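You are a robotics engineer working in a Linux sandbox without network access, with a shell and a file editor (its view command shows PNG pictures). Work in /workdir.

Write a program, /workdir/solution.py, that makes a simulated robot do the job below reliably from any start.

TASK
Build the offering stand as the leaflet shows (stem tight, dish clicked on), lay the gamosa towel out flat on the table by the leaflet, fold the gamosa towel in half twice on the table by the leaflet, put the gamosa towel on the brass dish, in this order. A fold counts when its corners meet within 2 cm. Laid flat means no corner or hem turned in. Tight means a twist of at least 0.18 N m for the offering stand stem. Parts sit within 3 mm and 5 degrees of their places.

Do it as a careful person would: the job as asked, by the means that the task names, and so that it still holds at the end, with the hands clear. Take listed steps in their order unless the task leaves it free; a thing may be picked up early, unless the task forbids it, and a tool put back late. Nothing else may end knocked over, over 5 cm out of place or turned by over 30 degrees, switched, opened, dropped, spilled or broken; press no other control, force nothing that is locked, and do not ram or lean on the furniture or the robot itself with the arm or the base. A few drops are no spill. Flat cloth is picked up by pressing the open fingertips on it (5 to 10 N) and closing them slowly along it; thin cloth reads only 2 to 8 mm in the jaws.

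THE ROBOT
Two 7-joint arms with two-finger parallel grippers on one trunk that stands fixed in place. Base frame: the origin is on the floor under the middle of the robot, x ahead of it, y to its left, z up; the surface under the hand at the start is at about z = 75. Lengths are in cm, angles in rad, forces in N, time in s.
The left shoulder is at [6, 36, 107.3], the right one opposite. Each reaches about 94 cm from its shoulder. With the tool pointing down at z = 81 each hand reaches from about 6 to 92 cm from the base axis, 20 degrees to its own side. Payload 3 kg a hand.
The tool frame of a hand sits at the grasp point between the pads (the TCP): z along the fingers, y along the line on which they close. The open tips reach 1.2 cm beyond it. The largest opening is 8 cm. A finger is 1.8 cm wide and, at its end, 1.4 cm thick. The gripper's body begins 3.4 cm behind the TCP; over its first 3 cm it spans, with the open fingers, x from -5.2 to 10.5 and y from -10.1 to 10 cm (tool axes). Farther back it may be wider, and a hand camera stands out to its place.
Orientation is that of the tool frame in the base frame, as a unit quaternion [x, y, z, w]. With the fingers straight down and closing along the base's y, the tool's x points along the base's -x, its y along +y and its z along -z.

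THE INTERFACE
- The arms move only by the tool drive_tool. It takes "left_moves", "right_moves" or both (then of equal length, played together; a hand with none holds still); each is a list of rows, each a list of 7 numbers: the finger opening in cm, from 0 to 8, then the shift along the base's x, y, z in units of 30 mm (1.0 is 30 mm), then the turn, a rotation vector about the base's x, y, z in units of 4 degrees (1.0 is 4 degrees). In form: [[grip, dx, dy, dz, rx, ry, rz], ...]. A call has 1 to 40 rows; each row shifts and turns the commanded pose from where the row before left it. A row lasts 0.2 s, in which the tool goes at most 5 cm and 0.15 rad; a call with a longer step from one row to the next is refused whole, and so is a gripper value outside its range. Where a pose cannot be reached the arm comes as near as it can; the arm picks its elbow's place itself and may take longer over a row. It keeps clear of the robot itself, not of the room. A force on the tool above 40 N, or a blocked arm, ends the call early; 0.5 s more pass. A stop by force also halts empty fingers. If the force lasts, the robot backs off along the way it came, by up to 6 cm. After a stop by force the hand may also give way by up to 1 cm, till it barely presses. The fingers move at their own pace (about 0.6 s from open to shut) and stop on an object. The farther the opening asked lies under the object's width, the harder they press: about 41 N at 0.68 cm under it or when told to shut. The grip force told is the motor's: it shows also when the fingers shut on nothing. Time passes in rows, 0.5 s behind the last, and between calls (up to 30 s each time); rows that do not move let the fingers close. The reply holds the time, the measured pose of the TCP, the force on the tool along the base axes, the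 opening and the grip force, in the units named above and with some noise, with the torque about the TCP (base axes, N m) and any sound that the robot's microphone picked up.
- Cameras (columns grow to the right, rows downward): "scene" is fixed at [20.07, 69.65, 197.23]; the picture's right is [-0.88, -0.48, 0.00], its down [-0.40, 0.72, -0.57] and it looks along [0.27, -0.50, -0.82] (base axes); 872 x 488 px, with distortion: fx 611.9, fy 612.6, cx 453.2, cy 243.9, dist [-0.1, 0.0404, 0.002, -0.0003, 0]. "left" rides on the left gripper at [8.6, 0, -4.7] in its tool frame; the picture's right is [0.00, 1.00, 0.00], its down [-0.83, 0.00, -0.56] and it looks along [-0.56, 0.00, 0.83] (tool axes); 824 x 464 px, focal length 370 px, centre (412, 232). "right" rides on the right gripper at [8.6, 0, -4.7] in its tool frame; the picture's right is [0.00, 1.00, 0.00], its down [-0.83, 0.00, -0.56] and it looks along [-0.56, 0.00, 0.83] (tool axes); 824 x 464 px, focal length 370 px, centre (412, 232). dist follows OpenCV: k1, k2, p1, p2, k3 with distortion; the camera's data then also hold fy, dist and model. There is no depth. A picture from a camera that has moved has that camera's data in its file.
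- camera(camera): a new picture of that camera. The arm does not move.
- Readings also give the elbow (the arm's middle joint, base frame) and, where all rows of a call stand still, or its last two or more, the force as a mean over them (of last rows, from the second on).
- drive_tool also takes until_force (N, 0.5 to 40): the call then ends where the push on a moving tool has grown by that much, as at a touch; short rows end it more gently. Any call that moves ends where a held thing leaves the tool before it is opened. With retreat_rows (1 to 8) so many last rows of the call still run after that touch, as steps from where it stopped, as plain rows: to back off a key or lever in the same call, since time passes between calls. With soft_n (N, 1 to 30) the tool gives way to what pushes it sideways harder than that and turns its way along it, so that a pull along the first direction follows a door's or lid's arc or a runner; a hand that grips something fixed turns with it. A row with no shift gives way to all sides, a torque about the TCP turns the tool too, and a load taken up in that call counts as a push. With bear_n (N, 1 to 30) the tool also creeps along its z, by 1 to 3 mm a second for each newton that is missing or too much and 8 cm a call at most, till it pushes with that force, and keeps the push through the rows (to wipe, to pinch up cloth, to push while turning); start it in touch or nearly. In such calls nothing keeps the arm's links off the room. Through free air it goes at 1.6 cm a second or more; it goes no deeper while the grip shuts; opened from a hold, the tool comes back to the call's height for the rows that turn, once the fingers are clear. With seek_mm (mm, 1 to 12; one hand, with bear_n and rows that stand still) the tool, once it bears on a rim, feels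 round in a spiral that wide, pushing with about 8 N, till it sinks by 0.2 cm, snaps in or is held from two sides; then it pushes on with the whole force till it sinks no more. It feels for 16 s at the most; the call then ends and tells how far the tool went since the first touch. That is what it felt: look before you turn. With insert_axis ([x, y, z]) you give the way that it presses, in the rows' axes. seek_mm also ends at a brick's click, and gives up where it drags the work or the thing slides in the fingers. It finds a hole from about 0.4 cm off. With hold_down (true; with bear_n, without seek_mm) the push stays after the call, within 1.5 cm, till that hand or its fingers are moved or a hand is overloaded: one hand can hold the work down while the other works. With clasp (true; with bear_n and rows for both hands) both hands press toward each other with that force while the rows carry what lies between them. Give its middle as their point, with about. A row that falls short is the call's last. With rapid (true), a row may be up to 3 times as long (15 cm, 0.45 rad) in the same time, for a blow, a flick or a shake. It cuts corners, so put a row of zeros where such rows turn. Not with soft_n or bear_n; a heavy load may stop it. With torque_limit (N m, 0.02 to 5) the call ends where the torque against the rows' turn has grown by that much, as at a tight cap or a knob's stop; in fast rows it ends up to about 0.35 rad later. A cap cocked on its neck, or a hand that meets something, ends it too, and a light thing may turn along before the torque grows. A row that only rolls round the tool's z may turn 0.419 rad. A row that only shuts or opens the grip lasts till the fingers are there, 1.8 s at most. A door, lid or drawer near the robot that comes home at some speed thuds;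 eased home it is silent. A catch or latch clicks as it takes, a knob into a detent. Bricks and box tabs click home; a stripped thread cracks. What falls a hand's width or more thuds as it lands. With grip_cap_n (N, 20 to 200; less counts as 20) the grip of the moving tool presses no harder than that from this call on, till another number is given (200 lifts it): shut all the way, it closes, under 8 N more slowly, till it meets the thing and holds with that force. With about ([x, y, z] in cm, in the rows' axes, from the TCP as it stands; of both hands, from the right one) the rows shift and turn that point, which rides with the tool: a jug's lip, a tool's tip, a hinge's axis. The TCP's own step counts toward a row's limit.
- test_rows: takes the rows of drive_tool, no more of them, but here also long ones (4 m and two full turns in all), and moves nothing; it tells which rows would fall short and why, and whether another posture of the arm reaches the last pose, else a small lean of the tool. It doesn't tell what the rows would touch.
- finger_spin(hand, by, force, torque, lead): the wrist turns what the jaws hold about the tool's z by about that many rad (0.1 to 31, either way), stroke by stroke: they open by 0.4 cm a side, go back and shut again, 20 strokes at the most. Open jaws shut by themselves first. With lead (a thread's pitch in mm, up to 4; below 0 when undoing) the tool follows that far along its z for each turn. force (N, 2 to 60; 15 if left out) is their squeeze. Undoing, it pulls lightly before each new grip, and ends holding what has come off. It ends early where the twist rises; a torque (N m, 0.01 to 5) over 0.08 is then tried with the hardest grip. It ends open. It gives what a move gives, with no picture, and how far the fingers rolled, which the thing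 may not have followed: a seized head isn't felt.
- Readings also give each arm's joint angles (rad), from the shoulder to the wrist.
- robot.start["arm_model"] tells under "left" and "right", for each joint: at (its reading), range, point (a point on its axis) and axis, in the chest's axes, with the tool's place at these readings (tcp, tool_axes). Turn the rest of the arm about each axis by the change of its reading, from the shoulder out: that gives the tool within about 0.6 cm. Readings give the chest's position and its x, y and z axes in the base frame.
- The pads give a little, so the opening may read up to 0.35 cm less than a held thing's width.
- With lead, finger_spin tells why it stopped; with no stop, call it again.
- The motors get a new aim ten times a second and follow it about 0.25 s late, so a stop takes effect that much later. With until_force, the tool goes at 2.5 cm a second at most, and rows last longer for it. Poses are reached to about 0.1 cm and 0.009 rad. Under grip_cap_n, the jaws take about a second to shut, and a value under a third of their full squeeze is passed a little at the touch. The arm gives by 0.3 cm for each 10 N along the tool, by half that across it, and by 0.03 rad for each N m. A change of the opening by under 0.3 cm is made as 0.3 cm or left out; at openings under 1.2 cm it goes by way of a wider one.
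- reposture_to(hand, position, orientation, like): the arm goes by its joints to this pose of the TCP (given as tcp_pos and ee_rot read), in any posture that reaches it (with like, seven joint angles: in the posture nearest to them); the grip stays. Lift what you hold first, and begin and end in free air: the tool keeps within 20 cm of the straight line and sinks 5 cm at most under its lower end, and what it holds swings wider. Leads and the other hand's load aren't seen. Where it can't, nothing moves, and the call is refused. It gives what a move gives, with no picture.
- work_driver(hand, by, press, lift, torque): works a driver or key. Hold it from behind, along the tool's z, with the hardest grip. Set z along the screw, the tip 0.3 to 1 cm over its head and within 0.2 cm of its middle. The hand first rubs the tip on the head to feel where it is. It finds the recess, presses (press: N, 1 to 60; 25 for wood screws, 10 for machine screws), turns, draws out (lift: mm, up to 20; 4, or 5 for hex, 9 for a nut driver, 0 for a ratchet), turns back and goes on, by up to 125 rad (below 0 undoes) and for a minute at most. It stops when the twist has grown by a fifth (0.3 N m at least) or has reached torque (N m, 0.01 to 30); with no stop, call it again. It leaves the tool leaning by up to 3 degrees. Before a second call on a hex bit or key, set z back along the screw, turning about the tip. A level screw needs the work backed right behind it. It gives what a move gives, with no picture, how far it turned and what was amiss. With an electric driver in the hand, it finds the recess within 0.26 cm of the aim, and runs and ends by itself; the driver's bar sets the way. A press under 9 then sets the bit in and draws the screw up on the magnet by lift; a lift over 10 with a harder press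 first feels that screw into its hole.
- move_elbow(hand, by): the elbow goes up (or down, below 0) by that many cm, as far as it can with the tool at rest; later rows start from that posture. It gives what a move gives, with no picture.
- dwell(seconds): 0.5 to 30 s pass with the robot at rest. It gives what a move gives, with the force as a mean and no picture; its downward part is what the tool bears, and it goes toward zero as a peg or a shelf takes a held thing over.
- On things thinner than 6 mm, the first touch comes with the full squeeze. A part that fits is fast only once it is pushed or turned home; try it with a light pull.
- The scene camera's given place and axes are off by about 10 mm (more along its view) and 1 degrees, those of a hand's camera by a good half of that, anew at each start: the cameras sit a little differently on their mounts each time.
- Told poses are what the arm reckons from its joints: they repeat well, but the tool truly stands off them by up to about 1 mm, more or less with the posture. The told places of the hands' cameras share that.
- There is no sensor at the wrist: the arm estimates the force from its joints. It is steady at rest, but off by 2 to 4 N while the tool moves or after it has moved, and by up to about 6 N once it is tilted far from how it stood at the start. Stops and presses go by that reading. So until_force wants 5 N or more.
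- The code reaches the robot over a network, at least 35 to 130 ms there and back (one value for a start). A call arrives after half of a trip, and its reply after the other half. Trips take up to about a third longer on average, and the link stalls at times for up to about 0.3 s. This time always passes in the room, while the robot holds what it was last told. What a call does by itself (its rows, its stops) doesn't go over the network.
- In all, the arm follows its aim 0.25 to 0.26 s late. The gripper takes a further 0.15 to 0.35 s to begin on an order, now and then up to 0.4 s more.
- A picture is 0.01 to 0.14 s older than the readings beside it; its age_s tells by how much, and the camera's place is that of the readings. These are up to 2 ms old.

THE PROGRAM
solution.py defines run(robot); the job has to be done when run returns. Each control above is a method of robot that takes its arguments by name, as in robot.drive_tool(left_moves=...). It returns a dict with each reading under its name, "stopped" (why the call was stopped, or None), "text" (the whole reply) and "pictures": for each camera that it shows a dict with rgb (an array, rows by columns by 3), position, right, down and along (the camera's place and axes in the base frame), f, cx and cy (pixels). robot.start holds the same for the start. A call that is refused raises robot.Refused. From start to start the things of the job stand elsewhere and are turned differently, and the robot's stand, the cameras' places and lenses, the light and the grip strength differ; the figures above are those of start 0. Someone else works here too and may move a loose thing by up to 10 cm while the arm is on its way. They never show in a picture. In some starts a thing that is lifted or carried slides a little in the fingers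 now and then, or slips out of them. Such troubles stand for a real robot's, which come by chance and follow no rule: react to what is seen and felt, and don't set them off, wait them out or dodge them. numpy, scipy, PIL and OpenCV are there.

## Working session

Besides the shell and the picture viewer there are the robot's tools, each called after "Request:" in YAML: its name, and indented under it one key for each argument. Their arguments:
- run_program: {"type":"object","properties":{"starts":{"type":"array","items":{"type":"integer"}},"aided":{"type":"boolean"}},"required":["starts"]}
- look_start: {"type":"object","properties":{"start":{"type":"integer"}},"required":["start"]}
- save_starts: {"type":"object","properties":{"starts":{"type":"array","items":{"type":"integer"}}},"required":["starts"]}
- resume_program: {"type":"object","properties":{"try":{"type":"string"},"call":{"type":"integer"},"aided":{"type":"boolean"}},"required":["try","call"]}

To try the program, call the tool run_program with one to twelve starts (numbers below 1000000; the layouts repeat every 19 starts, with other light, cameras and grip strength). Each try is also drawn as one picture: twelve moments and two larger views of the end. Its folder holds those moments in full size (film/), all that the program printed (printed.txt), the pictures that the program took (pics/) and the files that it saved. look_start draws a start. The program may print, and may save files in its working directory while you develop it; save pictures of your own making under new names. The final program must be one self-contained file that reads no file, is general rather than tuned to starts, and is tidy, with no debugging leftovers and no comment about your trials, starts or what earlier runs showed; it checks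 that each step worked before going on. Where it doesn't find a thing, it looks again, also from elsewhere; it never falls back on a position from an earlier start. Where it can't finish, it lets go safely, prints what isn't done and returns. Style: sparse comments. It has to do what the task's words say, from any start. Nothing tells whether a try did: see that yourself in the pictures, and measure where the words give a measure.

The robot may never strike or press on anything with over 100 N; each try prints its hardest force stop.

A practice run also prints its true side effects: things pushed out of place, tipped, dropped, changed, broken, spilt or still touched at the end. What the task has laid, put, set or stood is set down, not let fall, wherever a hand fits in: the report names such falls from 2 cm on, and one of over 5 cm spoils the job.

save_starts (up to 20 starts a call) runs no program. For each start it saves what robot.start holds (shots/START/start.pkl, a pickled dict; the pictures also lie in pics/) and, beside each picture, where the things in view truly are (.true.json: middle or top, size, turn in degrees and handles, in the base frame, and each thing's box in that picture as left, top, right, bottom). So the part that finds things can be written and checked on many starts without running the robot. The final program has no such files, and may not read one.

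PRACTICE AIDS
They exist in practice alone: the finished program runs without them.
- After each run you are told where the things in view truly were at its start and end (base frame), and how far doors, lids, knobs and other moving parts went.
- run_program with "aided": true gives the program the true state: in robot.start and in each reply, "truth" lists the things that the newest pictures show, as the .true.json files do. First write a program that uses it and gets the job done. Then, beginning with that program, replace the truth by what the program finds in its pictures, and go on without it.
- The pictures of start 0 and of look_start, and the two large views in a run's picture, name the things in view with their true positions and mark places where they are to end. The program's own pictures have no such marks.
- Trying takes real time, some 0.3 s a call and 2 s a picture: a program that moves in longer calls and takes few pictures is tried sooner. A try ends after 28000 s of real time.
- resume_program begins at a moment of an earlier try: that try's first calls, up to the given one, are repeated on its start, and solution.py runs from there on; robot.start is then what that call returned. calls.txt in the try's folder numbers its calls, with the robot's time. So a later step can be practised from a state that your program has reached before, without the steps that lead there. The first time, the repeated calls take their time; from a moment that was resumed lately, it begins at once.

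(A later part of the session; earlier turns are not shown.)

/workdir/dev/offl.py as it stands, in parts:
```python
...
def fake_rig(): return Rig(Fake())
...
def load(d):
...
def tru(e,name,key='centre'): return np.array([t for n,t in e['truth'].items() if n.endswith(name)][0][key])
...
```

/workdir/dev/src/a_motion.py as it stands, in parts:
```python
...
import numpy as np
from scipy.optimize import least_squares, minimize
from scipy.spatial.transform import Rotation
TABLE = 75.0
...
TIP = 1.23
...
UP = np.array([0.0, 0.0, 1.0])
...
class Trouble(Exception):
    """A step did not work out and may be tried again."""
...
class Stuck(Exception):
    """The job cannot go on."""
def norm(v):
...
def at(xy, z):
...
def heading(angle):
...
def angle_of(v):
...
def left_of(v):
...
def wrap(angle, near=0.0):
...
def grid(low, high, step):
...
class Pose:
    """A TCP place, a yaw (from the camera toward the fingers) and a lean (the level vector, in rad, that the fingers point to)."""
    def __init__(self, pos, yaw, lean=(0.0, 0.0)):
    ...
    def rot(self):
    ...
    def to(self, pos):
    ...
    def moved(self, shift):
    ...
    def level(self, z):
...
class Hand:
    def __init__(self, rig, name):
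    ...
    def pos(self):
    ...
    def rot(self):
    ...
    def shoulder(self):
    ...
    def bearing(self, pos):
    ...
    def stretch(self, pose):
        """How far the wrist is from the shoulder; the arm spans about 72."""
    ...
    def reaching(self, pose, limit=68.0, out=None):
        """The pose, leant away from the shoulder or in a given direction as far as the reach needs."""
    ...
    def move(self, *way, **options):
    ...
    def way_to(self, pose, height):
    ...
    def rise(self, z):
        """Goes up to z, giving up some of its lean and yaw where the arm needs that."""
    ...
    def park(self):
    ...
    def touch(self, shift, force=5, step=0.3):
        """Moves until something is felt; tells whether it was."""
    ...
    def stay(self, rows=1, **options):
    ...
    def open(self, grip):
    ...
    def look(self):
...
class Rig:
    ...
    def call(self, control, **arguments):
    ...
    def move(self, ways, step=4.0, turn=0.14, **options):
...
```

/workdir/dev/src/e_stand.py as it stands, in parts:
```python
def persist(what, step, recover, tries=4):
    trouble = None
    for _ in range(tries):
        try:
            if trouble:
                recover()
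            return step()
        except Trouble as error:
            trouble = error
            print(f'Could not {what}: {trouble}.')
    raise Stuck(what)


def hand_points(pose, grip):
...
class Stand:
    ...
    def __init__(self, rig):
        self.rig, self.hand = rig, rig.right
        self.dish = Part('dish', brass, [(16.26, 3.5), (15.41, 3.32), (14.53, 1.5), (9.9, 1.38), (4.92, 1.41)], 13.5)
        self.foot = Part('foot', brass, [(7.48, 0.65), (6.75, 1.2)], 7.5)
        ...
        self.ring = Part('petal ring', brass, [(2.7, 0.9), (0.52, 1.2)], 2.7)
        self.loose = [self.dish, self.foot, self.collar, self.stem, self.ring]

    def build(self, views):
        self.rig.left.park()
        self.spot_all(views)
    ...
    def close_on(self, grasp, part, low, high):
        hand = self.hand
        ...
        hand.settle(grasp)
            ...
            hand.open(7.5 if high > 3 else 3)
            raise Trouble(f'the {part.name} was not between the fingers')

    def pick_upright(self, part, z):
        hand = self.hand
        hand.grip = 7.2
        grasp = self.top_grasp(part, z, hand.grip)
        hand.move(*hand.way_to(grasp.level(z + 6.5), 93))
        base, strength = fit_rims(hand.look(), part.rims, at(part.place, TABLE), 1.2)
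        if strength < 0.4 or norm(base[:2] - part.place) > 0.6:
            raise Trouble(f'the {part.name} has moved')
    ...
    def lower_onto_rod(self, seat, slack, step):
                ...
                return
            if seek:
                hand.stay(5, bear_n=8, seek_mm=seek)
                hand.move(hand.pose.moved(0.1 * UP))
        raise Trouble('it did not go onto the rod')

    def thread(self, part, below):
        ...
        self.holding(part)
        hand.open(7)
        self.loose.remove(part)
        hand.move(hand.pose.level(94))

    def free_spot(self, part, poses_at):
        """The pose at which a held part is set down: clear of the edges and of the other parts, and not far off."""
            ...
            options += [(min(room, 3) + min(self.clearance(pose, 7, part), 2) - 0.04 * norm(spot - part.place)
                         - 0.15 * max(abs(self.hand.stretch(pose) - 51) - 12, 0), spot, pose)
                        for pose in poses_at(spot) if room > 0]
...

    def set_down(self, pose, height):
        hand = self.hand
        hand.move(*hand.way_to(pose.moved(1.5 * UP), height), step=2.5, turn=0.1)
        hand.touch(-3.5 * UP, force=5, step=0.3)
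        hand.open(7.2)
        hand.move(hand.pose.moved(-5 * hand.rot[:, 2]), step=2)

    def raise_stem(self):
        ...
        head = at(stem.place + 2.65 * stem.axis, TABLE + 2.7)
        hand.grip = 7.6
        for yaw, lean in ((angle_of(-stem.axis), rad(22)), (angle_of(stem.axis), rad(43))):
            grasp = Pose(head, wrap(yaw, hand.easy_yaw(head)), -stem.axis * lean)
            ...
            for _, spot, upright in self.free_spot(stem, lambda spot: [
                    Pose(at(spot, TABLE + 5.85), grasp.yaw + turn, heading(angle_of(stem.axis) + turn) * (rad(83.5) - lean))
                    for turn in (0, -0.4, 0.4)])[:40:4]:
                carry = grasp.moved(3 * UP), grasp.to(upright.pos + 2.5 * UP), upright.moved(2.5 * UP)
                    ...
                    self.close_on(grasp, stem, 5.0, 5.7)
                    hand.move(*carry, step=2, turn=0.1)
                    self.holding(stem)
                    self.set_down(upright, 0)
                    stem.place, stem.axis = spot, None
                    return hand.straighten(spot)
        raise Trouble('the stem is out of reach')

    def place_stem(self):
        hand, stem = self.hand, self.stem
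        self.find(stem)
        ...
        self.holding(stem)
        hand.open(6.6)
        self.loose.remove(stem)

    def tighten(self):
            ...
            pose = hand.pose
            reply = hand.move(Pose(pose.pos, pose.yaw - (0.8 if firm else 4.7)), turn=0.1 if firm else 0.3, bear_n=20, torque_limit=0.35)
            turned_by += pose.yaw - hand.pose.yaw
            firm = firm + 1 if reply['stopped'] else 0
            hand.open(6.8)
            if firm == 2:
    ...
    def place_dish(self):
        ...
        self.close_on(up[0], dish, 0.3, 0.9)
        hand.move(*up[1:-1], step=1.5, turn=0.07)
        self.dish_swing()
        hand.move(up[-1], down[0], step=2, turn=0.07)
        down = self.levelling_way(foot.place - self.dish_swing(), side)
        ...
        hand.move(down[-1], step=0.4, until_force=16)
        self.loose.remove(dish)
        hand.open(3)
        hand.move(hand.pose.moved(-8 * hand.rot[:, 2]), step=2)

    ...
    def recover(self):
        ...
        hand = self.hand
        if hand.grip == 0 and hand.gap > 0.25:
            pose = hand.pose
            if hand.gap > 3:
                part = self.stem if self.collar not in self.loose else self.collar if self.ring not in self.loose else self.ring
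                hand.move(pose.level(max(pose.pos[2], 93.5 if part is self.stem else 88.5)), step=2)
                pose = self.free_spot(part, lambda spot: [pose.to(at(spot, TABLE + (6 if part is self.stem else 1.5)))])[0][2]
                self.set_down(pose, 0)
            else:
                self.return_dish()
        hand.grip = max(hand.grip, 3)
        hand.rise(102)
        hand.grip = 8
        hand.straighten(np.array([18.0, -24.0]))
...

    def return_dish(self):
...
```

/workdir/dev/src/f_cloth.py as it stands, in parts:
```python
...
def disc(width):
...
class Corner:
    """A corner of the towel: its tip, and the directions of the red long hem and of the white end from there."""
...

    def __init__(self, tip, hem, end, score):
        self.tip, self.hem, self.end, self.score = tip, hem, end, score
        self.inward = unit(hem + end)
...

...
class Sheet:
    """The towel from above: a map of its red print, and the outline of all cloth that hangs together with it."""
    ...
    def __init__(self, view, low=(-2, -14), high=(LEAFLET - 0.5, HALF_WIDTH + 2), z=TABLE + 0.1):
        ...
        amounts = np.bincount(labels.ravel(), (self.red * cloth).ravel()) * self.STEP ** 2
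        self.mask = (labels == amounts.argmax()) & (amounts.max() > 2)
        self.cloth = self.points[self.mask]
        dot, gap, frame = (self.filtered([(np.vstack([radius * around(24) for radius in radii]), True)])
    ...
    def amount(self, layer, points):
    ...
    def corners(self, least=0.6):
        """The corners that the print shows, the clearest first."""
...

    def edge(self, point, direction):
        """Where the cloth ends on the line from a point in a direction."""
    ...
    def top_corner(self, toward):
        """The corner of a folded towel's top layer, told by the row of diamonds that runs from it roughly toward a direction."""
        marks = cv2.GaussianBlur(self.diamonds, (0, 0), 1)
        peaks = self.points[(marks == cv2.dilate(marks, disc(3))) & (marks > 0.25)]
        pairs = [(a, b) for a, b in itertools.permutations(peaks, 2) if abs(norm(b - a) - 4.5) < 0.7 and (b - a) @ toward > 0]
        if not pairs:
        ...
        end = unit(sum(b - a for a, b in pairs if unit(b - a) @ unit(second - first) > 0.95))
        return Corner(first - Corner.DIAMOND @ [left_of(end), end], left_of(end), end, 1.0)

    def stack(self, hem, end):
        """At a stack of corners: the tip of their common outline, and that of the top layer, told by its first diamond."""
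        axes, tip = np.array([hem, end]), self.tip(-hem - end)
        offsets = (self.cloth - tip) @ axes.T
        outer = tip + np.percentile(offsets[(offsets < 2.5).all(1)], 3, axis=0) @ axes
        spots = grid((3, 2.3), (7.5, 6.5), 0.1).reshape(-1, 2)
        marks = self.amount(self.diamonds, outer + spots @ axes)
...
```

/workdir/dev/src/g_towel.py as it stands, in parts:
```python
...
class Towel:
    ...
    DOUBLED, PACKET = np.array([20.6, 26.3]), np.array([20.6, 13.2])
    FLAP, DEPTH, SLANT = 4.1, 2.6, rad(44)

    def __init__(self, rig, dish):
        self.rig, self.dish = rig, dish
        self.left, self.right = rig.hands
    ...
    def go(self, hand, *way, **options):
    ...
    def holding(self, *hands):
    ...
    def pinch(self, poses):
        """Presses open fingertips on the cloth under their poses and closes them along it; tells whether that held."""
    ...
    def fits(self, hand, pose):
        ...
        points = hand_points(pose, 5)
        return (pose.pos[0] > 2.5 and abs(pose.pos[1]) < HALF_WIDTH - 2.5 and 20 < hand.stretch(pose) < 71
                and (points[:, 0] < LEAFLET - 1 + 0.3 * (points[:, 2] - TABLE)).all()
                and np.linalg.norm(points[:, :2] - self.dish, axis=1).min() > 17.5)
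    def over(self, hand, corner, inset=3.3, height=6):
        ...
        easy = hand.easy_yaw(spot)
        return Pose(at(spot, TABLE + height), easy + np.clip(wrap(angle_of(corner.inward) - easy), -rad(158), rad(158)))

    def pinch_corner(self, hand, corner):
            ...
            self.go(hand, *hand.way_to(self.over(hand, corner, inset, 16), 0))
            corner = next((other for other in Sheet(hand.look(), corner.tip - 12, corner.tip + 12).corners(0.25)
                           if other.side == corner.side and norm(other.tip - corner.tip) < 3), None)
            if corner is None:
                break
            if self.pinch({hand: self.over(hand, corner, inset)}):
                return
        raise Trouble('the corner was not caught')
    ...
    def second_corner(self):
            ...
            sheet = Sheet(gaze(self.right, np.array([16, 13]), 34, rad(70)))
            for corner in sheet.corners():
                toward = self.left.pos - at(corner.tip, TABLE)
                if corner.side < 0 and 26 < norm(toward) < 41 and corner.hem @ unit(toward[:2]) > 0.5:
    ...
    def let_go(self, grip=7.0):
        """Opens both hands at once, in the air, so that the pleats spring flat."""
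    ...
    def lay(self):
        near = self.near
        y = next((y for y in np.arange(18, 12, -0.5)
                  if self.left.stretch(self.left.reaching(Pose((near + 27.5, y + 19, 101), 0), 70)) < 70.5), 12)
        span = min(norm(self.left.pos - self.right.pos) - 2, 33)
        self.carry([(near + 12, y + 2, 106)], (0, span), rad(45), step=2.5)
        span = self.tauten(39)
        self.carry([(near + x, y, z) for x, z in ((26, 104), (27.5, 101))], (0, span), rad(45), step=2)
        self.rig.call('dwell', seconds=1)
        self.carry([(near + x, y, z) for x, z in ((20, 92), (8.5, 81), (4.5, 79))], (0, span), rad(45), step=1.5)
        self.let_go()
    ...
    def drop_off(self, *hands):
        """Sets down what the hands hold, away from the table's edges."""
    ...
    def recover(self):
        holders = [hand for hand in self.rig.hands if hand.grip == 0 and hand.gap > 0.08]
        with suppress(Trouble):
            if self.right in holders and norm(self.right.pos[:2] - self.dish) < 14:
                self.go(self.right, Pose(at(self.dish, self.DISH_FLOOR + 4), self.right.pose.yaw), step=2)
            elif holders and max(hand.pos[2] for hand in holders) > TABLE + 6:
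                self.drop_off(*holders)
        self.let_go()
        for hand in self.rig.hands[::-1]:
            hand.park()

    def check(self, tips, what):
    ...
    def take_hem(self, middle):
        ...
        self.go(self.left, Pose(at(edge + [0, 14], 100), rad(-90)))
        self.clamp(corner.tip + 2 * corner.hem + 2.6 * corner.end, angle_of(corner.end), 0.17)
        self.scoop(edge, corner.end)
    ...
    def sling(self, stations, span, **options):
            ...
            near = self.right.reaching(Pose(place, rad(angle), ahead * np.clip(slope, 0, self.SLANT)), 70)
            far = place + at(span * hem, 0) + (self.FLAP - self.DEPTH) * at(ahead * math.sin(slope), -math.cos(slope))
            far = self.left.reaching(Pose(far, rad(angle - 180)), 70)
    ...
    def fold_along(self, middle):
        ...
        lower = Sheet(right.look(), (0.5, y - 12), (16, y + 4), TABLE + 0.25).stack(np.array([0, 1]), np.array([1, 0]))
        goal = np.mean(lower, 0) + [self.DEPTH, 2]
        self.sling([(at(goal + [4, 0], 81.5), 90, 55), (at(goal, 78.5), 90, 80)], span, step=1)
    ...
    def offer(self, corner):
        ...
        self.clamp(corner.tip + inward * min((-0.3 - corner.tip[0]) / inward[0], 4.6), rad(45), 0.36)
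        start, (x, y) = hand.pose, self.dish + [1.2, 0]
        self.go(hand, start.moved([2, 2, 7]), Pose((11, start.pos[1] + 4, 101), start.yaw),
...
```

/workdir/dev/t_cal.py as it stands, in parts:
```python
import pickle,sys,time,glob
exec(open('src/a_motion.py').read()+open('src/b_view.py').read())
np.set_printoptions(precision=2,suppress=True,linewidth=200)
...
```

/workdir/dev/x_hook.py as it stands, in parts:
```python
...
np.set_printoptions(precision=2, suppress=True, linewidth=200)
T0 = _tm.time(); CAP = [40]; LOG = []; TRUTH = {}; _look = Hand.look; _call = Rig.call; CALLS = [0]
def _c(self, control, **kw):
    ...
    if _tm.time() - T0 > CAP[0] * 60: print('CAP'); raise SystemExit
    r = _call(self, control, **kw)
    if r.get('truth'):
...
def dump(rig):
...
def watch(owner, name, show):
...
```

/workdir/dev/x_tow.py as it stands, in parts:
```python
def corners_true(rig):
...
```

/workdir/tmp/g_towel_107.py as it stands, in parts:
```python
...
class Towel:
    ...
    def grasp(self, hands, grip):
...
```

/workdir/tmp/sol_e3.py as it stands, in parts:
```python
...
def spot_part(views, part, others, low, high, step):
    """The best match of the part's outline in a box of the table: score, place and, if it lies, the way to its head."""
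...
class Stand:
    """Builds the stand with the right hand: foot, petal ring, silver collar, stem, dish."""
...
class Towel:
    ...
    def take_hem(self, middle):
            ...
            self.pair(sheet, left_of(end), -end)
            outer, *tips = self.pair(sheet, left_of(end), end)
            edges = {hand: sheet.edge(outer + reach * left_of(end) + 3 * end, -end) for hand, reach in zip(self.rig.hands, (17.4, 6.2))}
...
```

View /workdir/tmp/a.png

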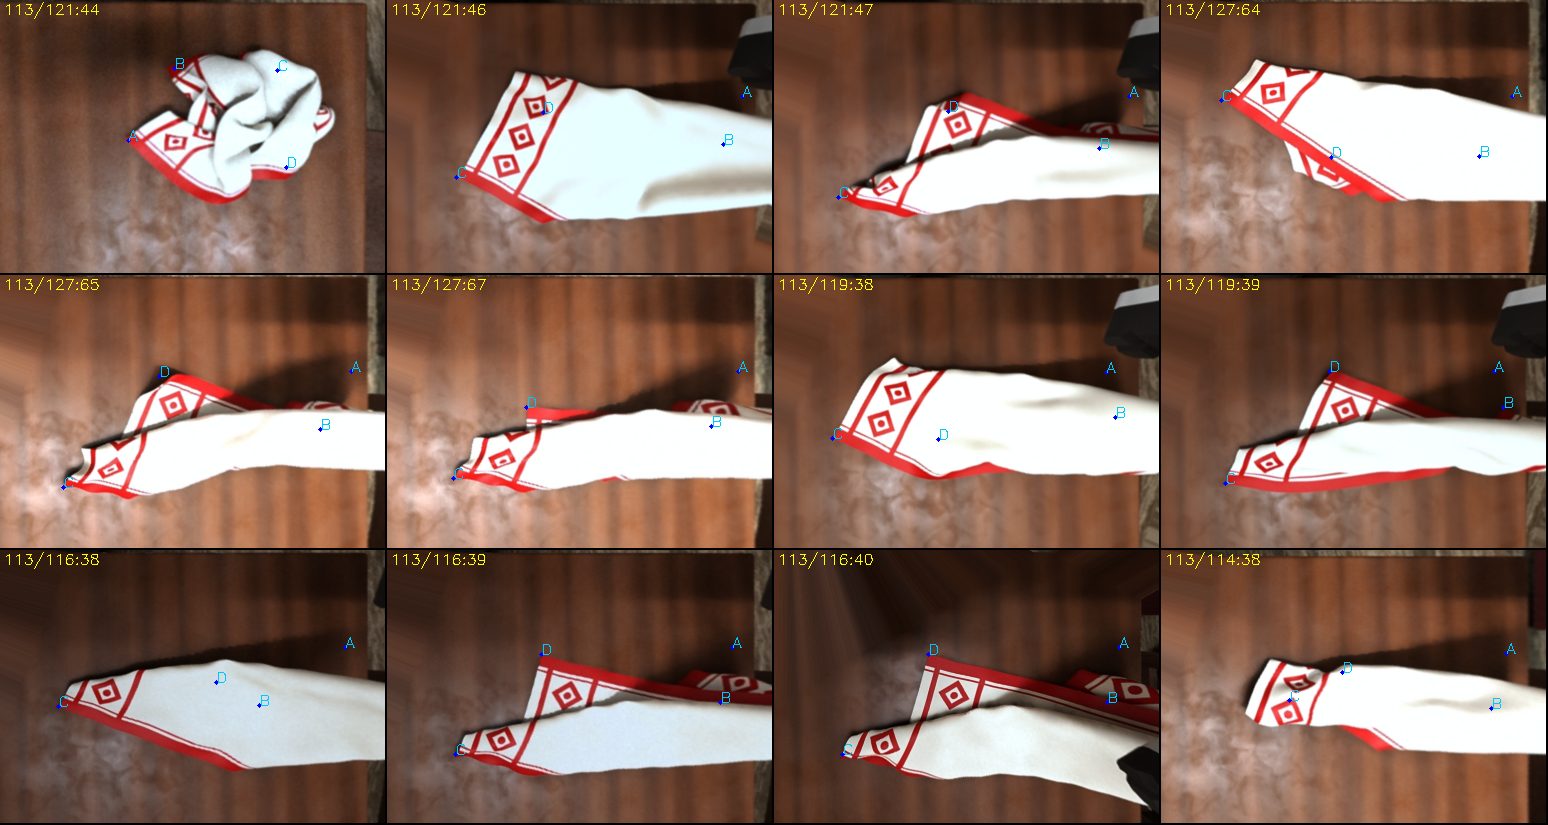

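```bash
cd /workdir/dev; cat > t_st.py <<'E'
exec(open('offl.py').read())
for s in (114,116,119,123,125,127):
    L=load('../runs/113_start%d'%s); rig=fake_rig(); o,ax=L[-1]['frame']; rig.origin,rig.axes=o,ax; st=Stand(rig)
    for i,e in enumerate(L):
        if 'place_stem' in e['by']:
            sc,p,a=spot_part([e['view']],st.stem,[],e['view'].eye[:2]-3,e['view'].eye[:2]+3,.2)
            print(s,i,e['by'][:2],round(sc,2),p,None if a is None else round(math.degrees(angle_of(a))),'bearing',round(math.degrees(rig.right.bearing(p))),'dist',round(norm(p-rig.right.shoulder[:2])), 'foot',tru(e,'foot')[:2],'dish',tru(e,'dish')[:2])
            if a is None: break
E
python3 t_st.py; python3 - <<'E'
import pickle,numpy as np
d=pickle.load(open('/workdir/shots/0/start.pkl','rb')); 
for j in d['arm_model']['right']['joints'] if 'joints' in d['arm_model']['right'] else d['arm_model']['right'].items(): print(j)
E
```

```text
114 18 ['overhead', 'find'] 0.86 [  8.03 -37.63] 90 bearing -2 dist 54 foot [ 24.6 -29. ] dish [22. -4.]
114 19 ['overhead', 'find'] 0.85 [  7.97 -35.76] None bearing 0 dist 54 foot [ 24.6 -29. ] dish [22. -4.]
116 18 ['overhead', 'find'] 0.89 [  6.37 -37.77] 93 bearing -2 dist 43 foot [ 21.9 -30.1] dish [21.5 -4. ]
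116 19 ['overhead', 'find'] 0.87 [  6.01 -36.1 ] None bearing 0 dist 43 foot [ 21.9 -30.1] dish [21.5 -4. ]
119 18 ['overhead', 'find'] 0.89 [  7.88 -37.6 ] 75 bearing -16 dist 41 foot [ 23.  -29.9] dish [21.5 -4.5]
119 19 ['overhead', 'find'] 0.86 [  7.87 -35.66] None bearing -13 dist 40 foot [ 23.  -29.9] dish [21.5 -4.5]
123 18 ['overhead', 'find'] 0.89 [  3.91 -38.16] 93 bearing -16 dist 26 foot [ 22.6 -31.2] dish [21.5 -4. ]
123 19 ['overhead', 'find'] 0.88 [  7.79 -36.17] None bearing -10 dist 30 foot [ 22.6 -31.2] dish [21.5 -4. ]
125 18 ['overhead', 'find'] 0.89 [  6.02 -37.47] 99 bearing 69 dist 25 foot [ 25.68 -30.29] dish [21.92 -4.22]
127 18 ['overhead', 'find'] 0.86 [  6.44 -37.72] 84 bearing 12 dist 39 foot [ 23.9 -29.3] dish [21.5 -4. ]
127 19 ['overhead', 'find'] 0.87 [  7.87 -35.91] None bearing 14 dist 41 foot [ 23.9 -29.3] dish [21.5 -4. ]
('at', [0.07592, 0.01204, 0.03595, 1.99037, -0.0007, 1.13918, 0.11205])
('range', [[-2.86234, 2.86234], [-1.72788, 1.72788], [-2.86234, 2.86234], [0.10472, 3.03687], [-2.86234, 2.86234], [-0.57596, 3.12414], [-3.64774, 2.07694]])
('point', [[6.0, -36.0, 0.0], [6.0, -36.0, 0.0], [6.38, -35.97, 31.6], [14.58, -35.05, 31.5], [52.67, -30.76, 22.92], [52.67, -30.76, 22.92], [61.41, -29.78, 12.22]])
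('axis', [[0.0, 0.0, 1.0], [-0.0759, 0.9971, 0.0], [0.0121, 0.0009, 0.9999], [-0.1118, 0.9937, 0.0004], [0.9025, 0.1017, -0.4184], [-0.1121, 0.9937, -0.0002], [0.0, -0.0002, -1.0]])
('slides', [False, False, False, False, False, False, False])
('tcp', [61.41, -29.78, 2.22])
('tool_axes', [[-1.0, -0.0003, 0.0], [-0.0003, 1.0, -0.0002], [0.0, -0.0002, -1.0]])
```

```bash
cd /workdir/dev; python3 - <<'E'
def sub(f,*pairs):
    s=open(f).read()
    for a,b in pairs:
        assert s.count(a)==1,(f,a,s.count(a))
        s=s.replace(a,b)
    open(f,'w').write(s)
sub('src/e_stand.py',
('''            print(f'Could not {what}: {trouble}.')
    raise Stuck(what)''','''            print(f'Could not {what}: {trouble}.')
    with suppress(Trouble):
        recover()
    raise Stuck(what)'''),
('''        self.loose = [self.dish, self.foot, self.collar, self.stem, self.ring]
''','''        self.loose = [self.dish, self.foot, self.collar, self.stem, self.ring]
        self.held = None
        self.swings = itertools.cycle([(0, -0.4, 0.4, -0.9, -1.5), (-0.9, -1.5), (0.4, 0.9)])
'''),
('''            raise Trouble(f'the {part.name} was not between the fingers')
''','''            raise Trouble(f'the {part.name} was not between the fingers')
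        self.held = part

    def release(self, grip, fitted=False):
        if fitted:
            self.loose.remove(self.held)
        self.held = None
        self.hand.open(grip)
'''),
('''            if seek:
                hand.stay(5, bear_n=8, seek_mm=seek)
                hand.move(hand.pose.moved(0.1 * UP))''','''            if seek:
                with suppress(Bump):
                    hand.stay(5, bear_n=8, seek_mm=seek)
                hand.move(hand.pose.moved(0.1 * UP))'''),
('''        hand.open(7)
        self.loose.remove(part)
''','''        self.release(7, fitted=True)
'''),
('''- 0.15 * max(abs(self.hand.stretch(pose) - 51) - 12, 0), spot, pose)''','''- 0.3 * max(abs(self.hand.stretch(pose) - 50) - 14, 0), spot, pose)'''),
('''    def set_down(self, pose, height):
        hand = self.hand
        hand.move(*hand.way_to(pose.moved(1.5 * UP), height), step=2.5, turn=0.1)
        hand.touch(-3.5 * UP, force=5, step=0.3)
        hand.open(7.2)
''','''    def set_down(self, pose):
        hand = self.hand
        hand.move(*hand.way_to(pose.moved(1.5 * UP), hand.pos[2]), step=2.5, turn=0.1)
        hand.touch(-3.5 * UP)
        self.release(7.2)
'''),
('''        hand.grip = 7.6
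        for yaw''','''        hand.grip, swings = 7.6, next(self.swings)
        for yaw'''),
('''                    Pose(at(spot, TABLE + 5.85), grasp.yaw + turn, heading(angle_of(stem.axis) + turn) * (rad(83.5) - lean))
                    for turn in (0, -0.4, 0.4)])[:40:4]:''','''                    Pose(at(spot, TABLE + 5.85), grasp.yaw + turn, heading(angle_of(stem.axis) + turn) * (rad(83.5) - lean))
                    for turn in swings])[:48:4]:'''),
('''                    hand.move(*carry, step=2, turn=0.1)
                    self.holding(stem)
                    self.set_down(upright, 0)
''','''                    try:
                        hand.move(*carry, step=2, turn=0.1)
                    except Bump:
                        hand.move(hand.pose.moved(3 * UP), grasp.to(hand.pos + 3 * UP), step=2, turn=0.1)
                        self.set_down(grasp)
                        raise
                    self.holding(stem)
                    self.set_down(upright)
'''),
('''        hand.open(6.6)
        self.loose.remove(stem)
''','''        self.release(6.6, fitted=True)
'''),
('''            reply = hand.move(Pose(pose.pos, pose.yaw - (0.8 if firm else 4.7)), turn=0.1 if firm else 0.3, bear_n=20, torque_limit=0.35)
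            turned_by += pose.yaw - hand.pose.yaw
            firm = firm + 1 if reply['stopped'] else 0
''','''            try:
                reply = hand.move(Pose(pose.pos, pose.yaw - (0.8 if firm else 4.7)), turn=0.1 if firm else 0.3, bear_n=18, torque_limit=0.35)
                firm = firm + 1 if reply['stopped'] else 0
            except Bump:
                firm = 1
            turned_by += pose.yaw - hand.pose.yaw
'''),
('''        self.loose.remove(dish)
        hand.open(3)
''','''        self.release(3, fitted=True)
'''),
('''        if hand.grip == 0 and hand.gap > 0.25:
            pose = hand.pose
            if hand.gap > 3:
                part = self.stem if self.collar not in self.loose else self.collar if self.ring not in self.loose else self.ring
                hand.move(pose.level(max(pose.pos[2], 93.5 if part is self.stem else 88.5)), step=2)
                pose = self.free_spot(part, lambda spot: [pose.to(at(spot, TABLE + (6 if part is self.stem else 1.5)))])[0][2]
                self.set_down(pose, 0)
            else:
                self.return_dish()
        hand.grip = max(hand.grip, 3)
        hand.rise(102)
''','''        part, pose = self.held if hand.gap > 0.25 else None, hand.pose
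        if part is self.dish:
            self.return_dish()
        elif part:
            hand.move(pose.level(max(pose.pos[2], 93.5 if part is self.stem else 88.5)), step=2)
            self.set_down(self.free_spot(part, lambda spot: [pose.to(at(spot, TABLE + (6 if part is self.stem else 1.5)))])[0][2])
        self.release(7 if hand.gap > 3.5 else 3)
        hand.rise(102)
'''),
('''step=1.5, turn=0.07)
        hand.open(3)
''','''step=1.5, turn=0.07)
        self.release(3)
'''),
)
sub('src/f_cloth.py',
('''        self.mask = (labels == amounts.argmax()) & (amounts.max() > 2)
''','''        self.mask = binary_fill_holes((labels == amounts.argmax()) & (amounts.max() > 2))
'''),
('''    def edge(self, point''','''    def diamond_places(self):
        marks = cv2.GaussianBlur(self.diamonds, (0, 0), 1)
        return self.points[(marks == cv2.dilate(marks, disc(3))) & (marks > 0.25)]

    def curled_corners(self, goal, side):
        """Corners whose tips may stand up, told by a diamond beside a hem that runs roughly toward a goal."""
        found = []
        for diamond, extra in itertools.product(self.diamond_places(), np.radians(np.arange(-40, 41, 3))):
            hem = heading(angle_of(goal - diamond) + extra)
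            axes = np.array([hem, side * left_of(hem)])
            tip = diamond - Corner.DIAMOND @ axes
            band, beside = (self.amount(self.red, tip + grid((4, low), (10, low + 0.6), 0.2) @ axes).mean() for low in (0.4, -1.1))
            found.append(Corner(tip, *axes, band - beside, curled=True))
        return sorted((corner for corner in found if corner.score > 0.6), key=lambda corner: -corner.score)

    def edge(self, point'''),
('''        marks = cv2.GaussianBlur(self.diamonds, (0, 0), 1)
        peaks = self.points[(marks == cv2.dilate(marks, disc(3))) & (marks > 0.25)]
        pairs = [(a, b) for a, b in itertools.permutations(peaks, 2) if''','''        pairs = [(a, b) for a, b in itertools.permutations(self.diamond_places(), 2) if'''),
('''    def __init__(self, tip, hem, end, score):
        self.tip, self.hem, self.end, self.score = tip, hem, end, score''','''    def __init__(self, tip, hem, end, score=1.0, curled=False):
        self.tip, self.hem, self.end, self.score, self.curled = tip, hem, end, score, curled'''),
("left_of(end), end, 1.0)","left_of(end), end)"),
('''        axes, tip = np.array([hem, end]), self.tip(-hem - end)
        offsets = (self.cloth - tip) @ axes.T
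        outer = tip + np.percentile(offsets[(offsets < 2.5).all(1)], 3, axis=0) @ axes
''','''        axes = np.array([hem, end])
        hems = self.points[self.mask & (self.red > 0.5)] @ axes.T
        if not len(hems):
            raise Trouble('the towel was not found')
        outer = np.percentile(hems[(hems < hems[hems.sum(1).argmin()] + 2.5).all(1)], 3, axis=0) @ axes
'''),
)
sub('src/a_motion.py',("from scipy.optimize","from scipy.ndimage import binary_fill_holes\nfrom scipy.optimize"))
sub('src/g_towel.py',
("FLAP, DEPTH, SLANT = 4.1, 2.6, rad(44)","FLAP, SLANT = 4.1, rad(44)"),
("(self.FLAP - self.DEPTH) * at(","0.4 * at("),
("goal = np.mean(lower, 0) + [self.DEPTH, 2]","goal = np.mean(lower, 0) + [2.8, 1.6]"),
("corner.tip + 2 * corner.hem + 2.6 * corner.end","corner.tip + 2.4 * corner.hem + 2.4 * corner.end"),
("self.dish + [1.2, 0]","self.dish"),
("20 < hand.stretch(pose) < 71\n","20 < hand.stretch(pose) < 71 and norm(pose.lean) < rad(32)\n"),
('''        return Pose(at(spot, TABLE + height), easy + np.clip(wrap(angle_of(corner.inward) - easy), -rad(158), rad(158)))
''','''        pose = Pose(at(spot, TABLE + TIP), easy + np.clip(wrap(angle_of(corner.inward) - easy), -rad(158), rad(158)))
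        return hand.reaching(pose, 70.5, heading(pose.yaw) * np.sign(math.cos(pose.yaw - hand.bearing(spot)))).level(TABLE + height)
'''),
('''            corner = next((other for other in Sheet(hand.look(), corner.tip - 12, corner.tip + 12).corners(0.25)
                           if other.side == corner.side and norm(other.tip - corner.tip) < 3), None)
            if corner is None:
                break
            if self.pinch({hand: self.over(hand, corner, inset)}):
''','''            sheet = Sheet(hand.look(), corner.tip - 12, corner.tip + 12)
            seen = sheet.corners(0.6 if corner.curled else 0.25) + sheet.curled_corners(corner.tip + 40 * corner.hem, corner.side)
            corner = next((other for other in seen if other.side == corner.side and norm(other.tip - corner.tip) < 3), None)
            if corner is None:
                break
            if corner.curled:
                hand.grip = 3
                hand.move(self.over(hand, corner, 5.6), self.over(hand, corner, 5.6, 2.1), self.over(hand, corner, inset - 0.5, 2.1), step=1)
            if self.pinch({hand: self.over(hand, corner, inset, 2.1 if corner.curled else 5)}):
'''),
('''            for corner in sheet.corners():
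                toward''','''            for corner in sheet.corners() + sheet.curled_corners(self.left.pos[:2], -1):
                toward'''),
('''        y = next((y for y in np.arange(18, 12, -0.5)
                  if self.left.stretch(self.left.reaching(Pose((near + 27.5, y + 19, 101), 0), 70)) < 70.5), 12)
''','''        far, y = next(((far, y) for far, y in ((30, 18), (28.5, 18), (27.5, 17), (27, 15))
                       if all(norm(hand.reaching(Pose((near + far, y + 19 * hand.side, 101), 0), 70).lean) < rad(48) for hand in self.rig.hands)), (26.5, 13))
        far = min(far, 34.5 - near)
'''),
('''((26, 104), (27.5, 101))]''','''((far - 1.5, 104), (far, 101.5))]'''),
('''((20, 92), (8.5, 81), (4.5, 79))]''','''((far - 1, 99.5), (21, 96.5), (13, 90.5), (6.5, 82.5), (4.5, 79))]'''),
('''        with suppress(Trouble):
            if self.right in holders and norm(self.right.pos[:2] - self.dish) < 14:
                self.go(self.right, Pose(at(self.dish, self.DISH_FLOOR + 4), self.right.pose.yaw), step=2)
            elif holders and max(hand.pos[2] for hand in holders) > TABLE + 6:
                self.drop_off(*holders)
        self.let_go()
        for hand in self.rig.hands[::-1]:
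            hand.park()
''','''        self.retire(*(hand for hand in self.rig.hands if hand not in holders))
        with suppress(Trouble):
            if self.right in holders and norm(self.right.pos[:2] - self.dish) < 14:
                self.go(self.right, Pose(at(self.dish, self.DISH_FLOOR + 4), self.right.pose.yaw), step=2)
            elif holders and max(hand.pos[2] for hand in holders) > TABLE + 6:
                self.drop_off(*holders)
        self.let_go()
        self.retire(*holders)

    def retire(self, *hands):
        """Takes empty hands up and apart, out from under the table's edge first, and parks them."""
        for hand in hands:
            hand.grip, pose = 6, hand.pose
            if pose.pos[2] < 100:
                with suppress(Trouble):
                    back = pose.moved([-3 * (pose.pos[0] < 1), 0, 0])
                    hand.move(back, back.moved([0, 3 * hand.side, 0]).level(max(pose.pos[2] + 3, 85)), step=2)
        for hand in hands:
            with suppress(Trouble):
                hand.park()
'''),
)
E
sed -i 's/^    r = _call(self, control, \*\*kw)$/    t0 = _tm.time(); r = _call(self, control, **kw); e = SPENT.setdefault(control, [0, 0]); e[0] += 1; e[1] += _tm.time() - t0/; s/CAP = \[40\]/SPENT = {}; CAP = [55]/' x_hook.py
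cat > x_full.py <<'E'
RIG = []
_run = run; _R = Rig.__init__
def _ri(self, robot): _R(self, robot); RIG[:] = [self]
Rig.__init__ = _ri
def spent(): return 'real %d cpu %d %s robot %d' % (_tm.time() - T0, _tm.process_time(), ' '.join('%s %d/%ds' % (k[:6], *v) for k, v in SPENT.items()), RIG[0].state.get('clock', 0))
watch(Stand, 'build', lambda r, s, *a: 'STATE %d %s %s' % (CALLS[0], {'dish': s.dish.place.round(2).tolist()}, spent()))
def run(robot):
    try: _run(robot)
    except SystemExit: pass
    finally: dump(RIG[0]); print('\nEND', spent())
E
cat >> x_tow.py <<'E'
watch(Sheet, 'curled_corners', lambda r, *a: r and 'curl%.1f,%.1f:%.1f' % (*r[0].tip, r[0].score))
def _held(r, t, *a):
    t.rig.call('camera', camera='scene'); k = corners_true(t.rig); p = t.right.pos + TIP * t.right.rot[:, 2]
    return 'l%.2f A%s D%s' % (t.left.gap, *(((k[i] - p) @ t.right.rot)[::2].round(1) for i in np.argsort(np.linalg.norm(k - p, axis=1))[:2]))
watch(Towel, 'scoop', _held)
E
cat > t_cu.py <<'E'
exec(open('offl.py').read())
for s,ii in ((121,(46,47,48,49)),(127,(64,65,66,67)),(119,(38,39)),(116,(38,39)),(114,(38,39)),(115,(38,39))):
    L=load('../runs/113_start%d'%s)
    for i in ii:
        e=L[i]; sh=Sheet(e['view']); c=sh.curled_corners(np.array([15,39.]),-1)
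        print(s,i,[(k.tip,round(k.score,2),round(math.degrees(angle_of(k.hem))),round(norm(np.array([15,39,95])-at(k.tip,75)))) for k in c[:1]],len(c),tru(e,'towel','own_corners')[3])
L=load('../runs/117_start116')
for i,h,en,z,box in ((0,(0,1),(1,0),75.3,None),(0,(0,1),(-1,0),75.3,None),(8,(0,1),(1,0),75.25,((0.5,-9),(16,7))),(10,(0,1),(1,0),75.3,None)):
    sh=Sheet(L[i]['view'],*(box or ()),z=z); print(sh.stack(np.array(h),np.array(en)),tru(L[i],'towel','own_corners')[:,:2].tolist())
L=load('../runs/114_start116'); m=np.array([22,-30]); sh=Sheet(L[4]['view'],m-19,m+19,91.85); c=sh.top_corner((1,1)); print(sh.stack(c.hem,c.end))
E
python3 t_cu.py
```

```text
121 46 [] 0 [14.1 15.5 75.1]
121 47 [(array([10.15, 16.41]), np.float32(1.0), 69, 31)] 8 [13.9 17.8 77.6]
121 48 [(array([11.01, 15.73]), np.float32(1.0), 74, 31)] 8 [14.2 17.4 77.7]
121 49 [(array([12.16, 15.24]), np.float32(1.0), 77, 31)] 8 [15.1 16.9 77.7]
127 64 [] 0 [19.7 17.3 75.1]
127 65 [(array([10.99, 14.99]), np.float32(1.0), 71, 32)] 9 [12.7 15.9 78.3]
127 66 [(array([14.48, 14.42]), np.float32(1.0), 82, 32)] 8 [15.2 15.3 77.8]
127 67 [] 0 [16.6 13.4 75.1]
119 38 [] 0 [20.5 16.5 75.1]
119 39 [(array([11.57, 16.33]), np.float32(1.0), 70, 30)] 8 [12.1 17.1 76.9]
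116 38 [] 0 [16.6 23.1 75.1]
116 39 [(array([13.29, 15.23]), np.float32(1.0), 77, 31)] 9 [13.  15.3 75.1]
114 38 [] 0 [15.3 18.7 75.1]
114 39 [(array([11.27, 15.05]), np.float32(1.0), 72, 31)] 8 [11.2 15.  75.1]
115 38 [] 0 [14.5 18.5 75.1]
115 39 [(array([10.99, 14.37]), np.float32(1.0), 71, 32)] 8 [10.9 14.3 75.1]
(array([2.88, 4.88]), array([3.88, 4.88])) [[30.599999999999994, 5.0], [29.400000000000006, 5.6], [3.0, 5.2], [3.8999999999999986, 4.7]]
(array([30.25,  5.  ]), array([30.25,  5.  ])) [[30.599999999999994, 5.0], [29.400000000000006, 5.6], [3.0, 5.2], [3.8999999999999986, 4.7]]
(array([3.93, 0.  ]), array([4.33, 0.7 ])) [[4.700000000000003, -0.2], [4.700000000000003, 0.5], [19.0, 2.4], [19.1, 1.9]]
(array([3.38, 0.  ]), array([4.18, 0.3 ])) [[3.8999999999999986, -0.1], [4.0, 0.6], [3.299999999999997, 1.0], [3.8999999999999986, 0.6]]
(array([ 22.23, -41.82]), array([ 22.88, -41.03]))
```

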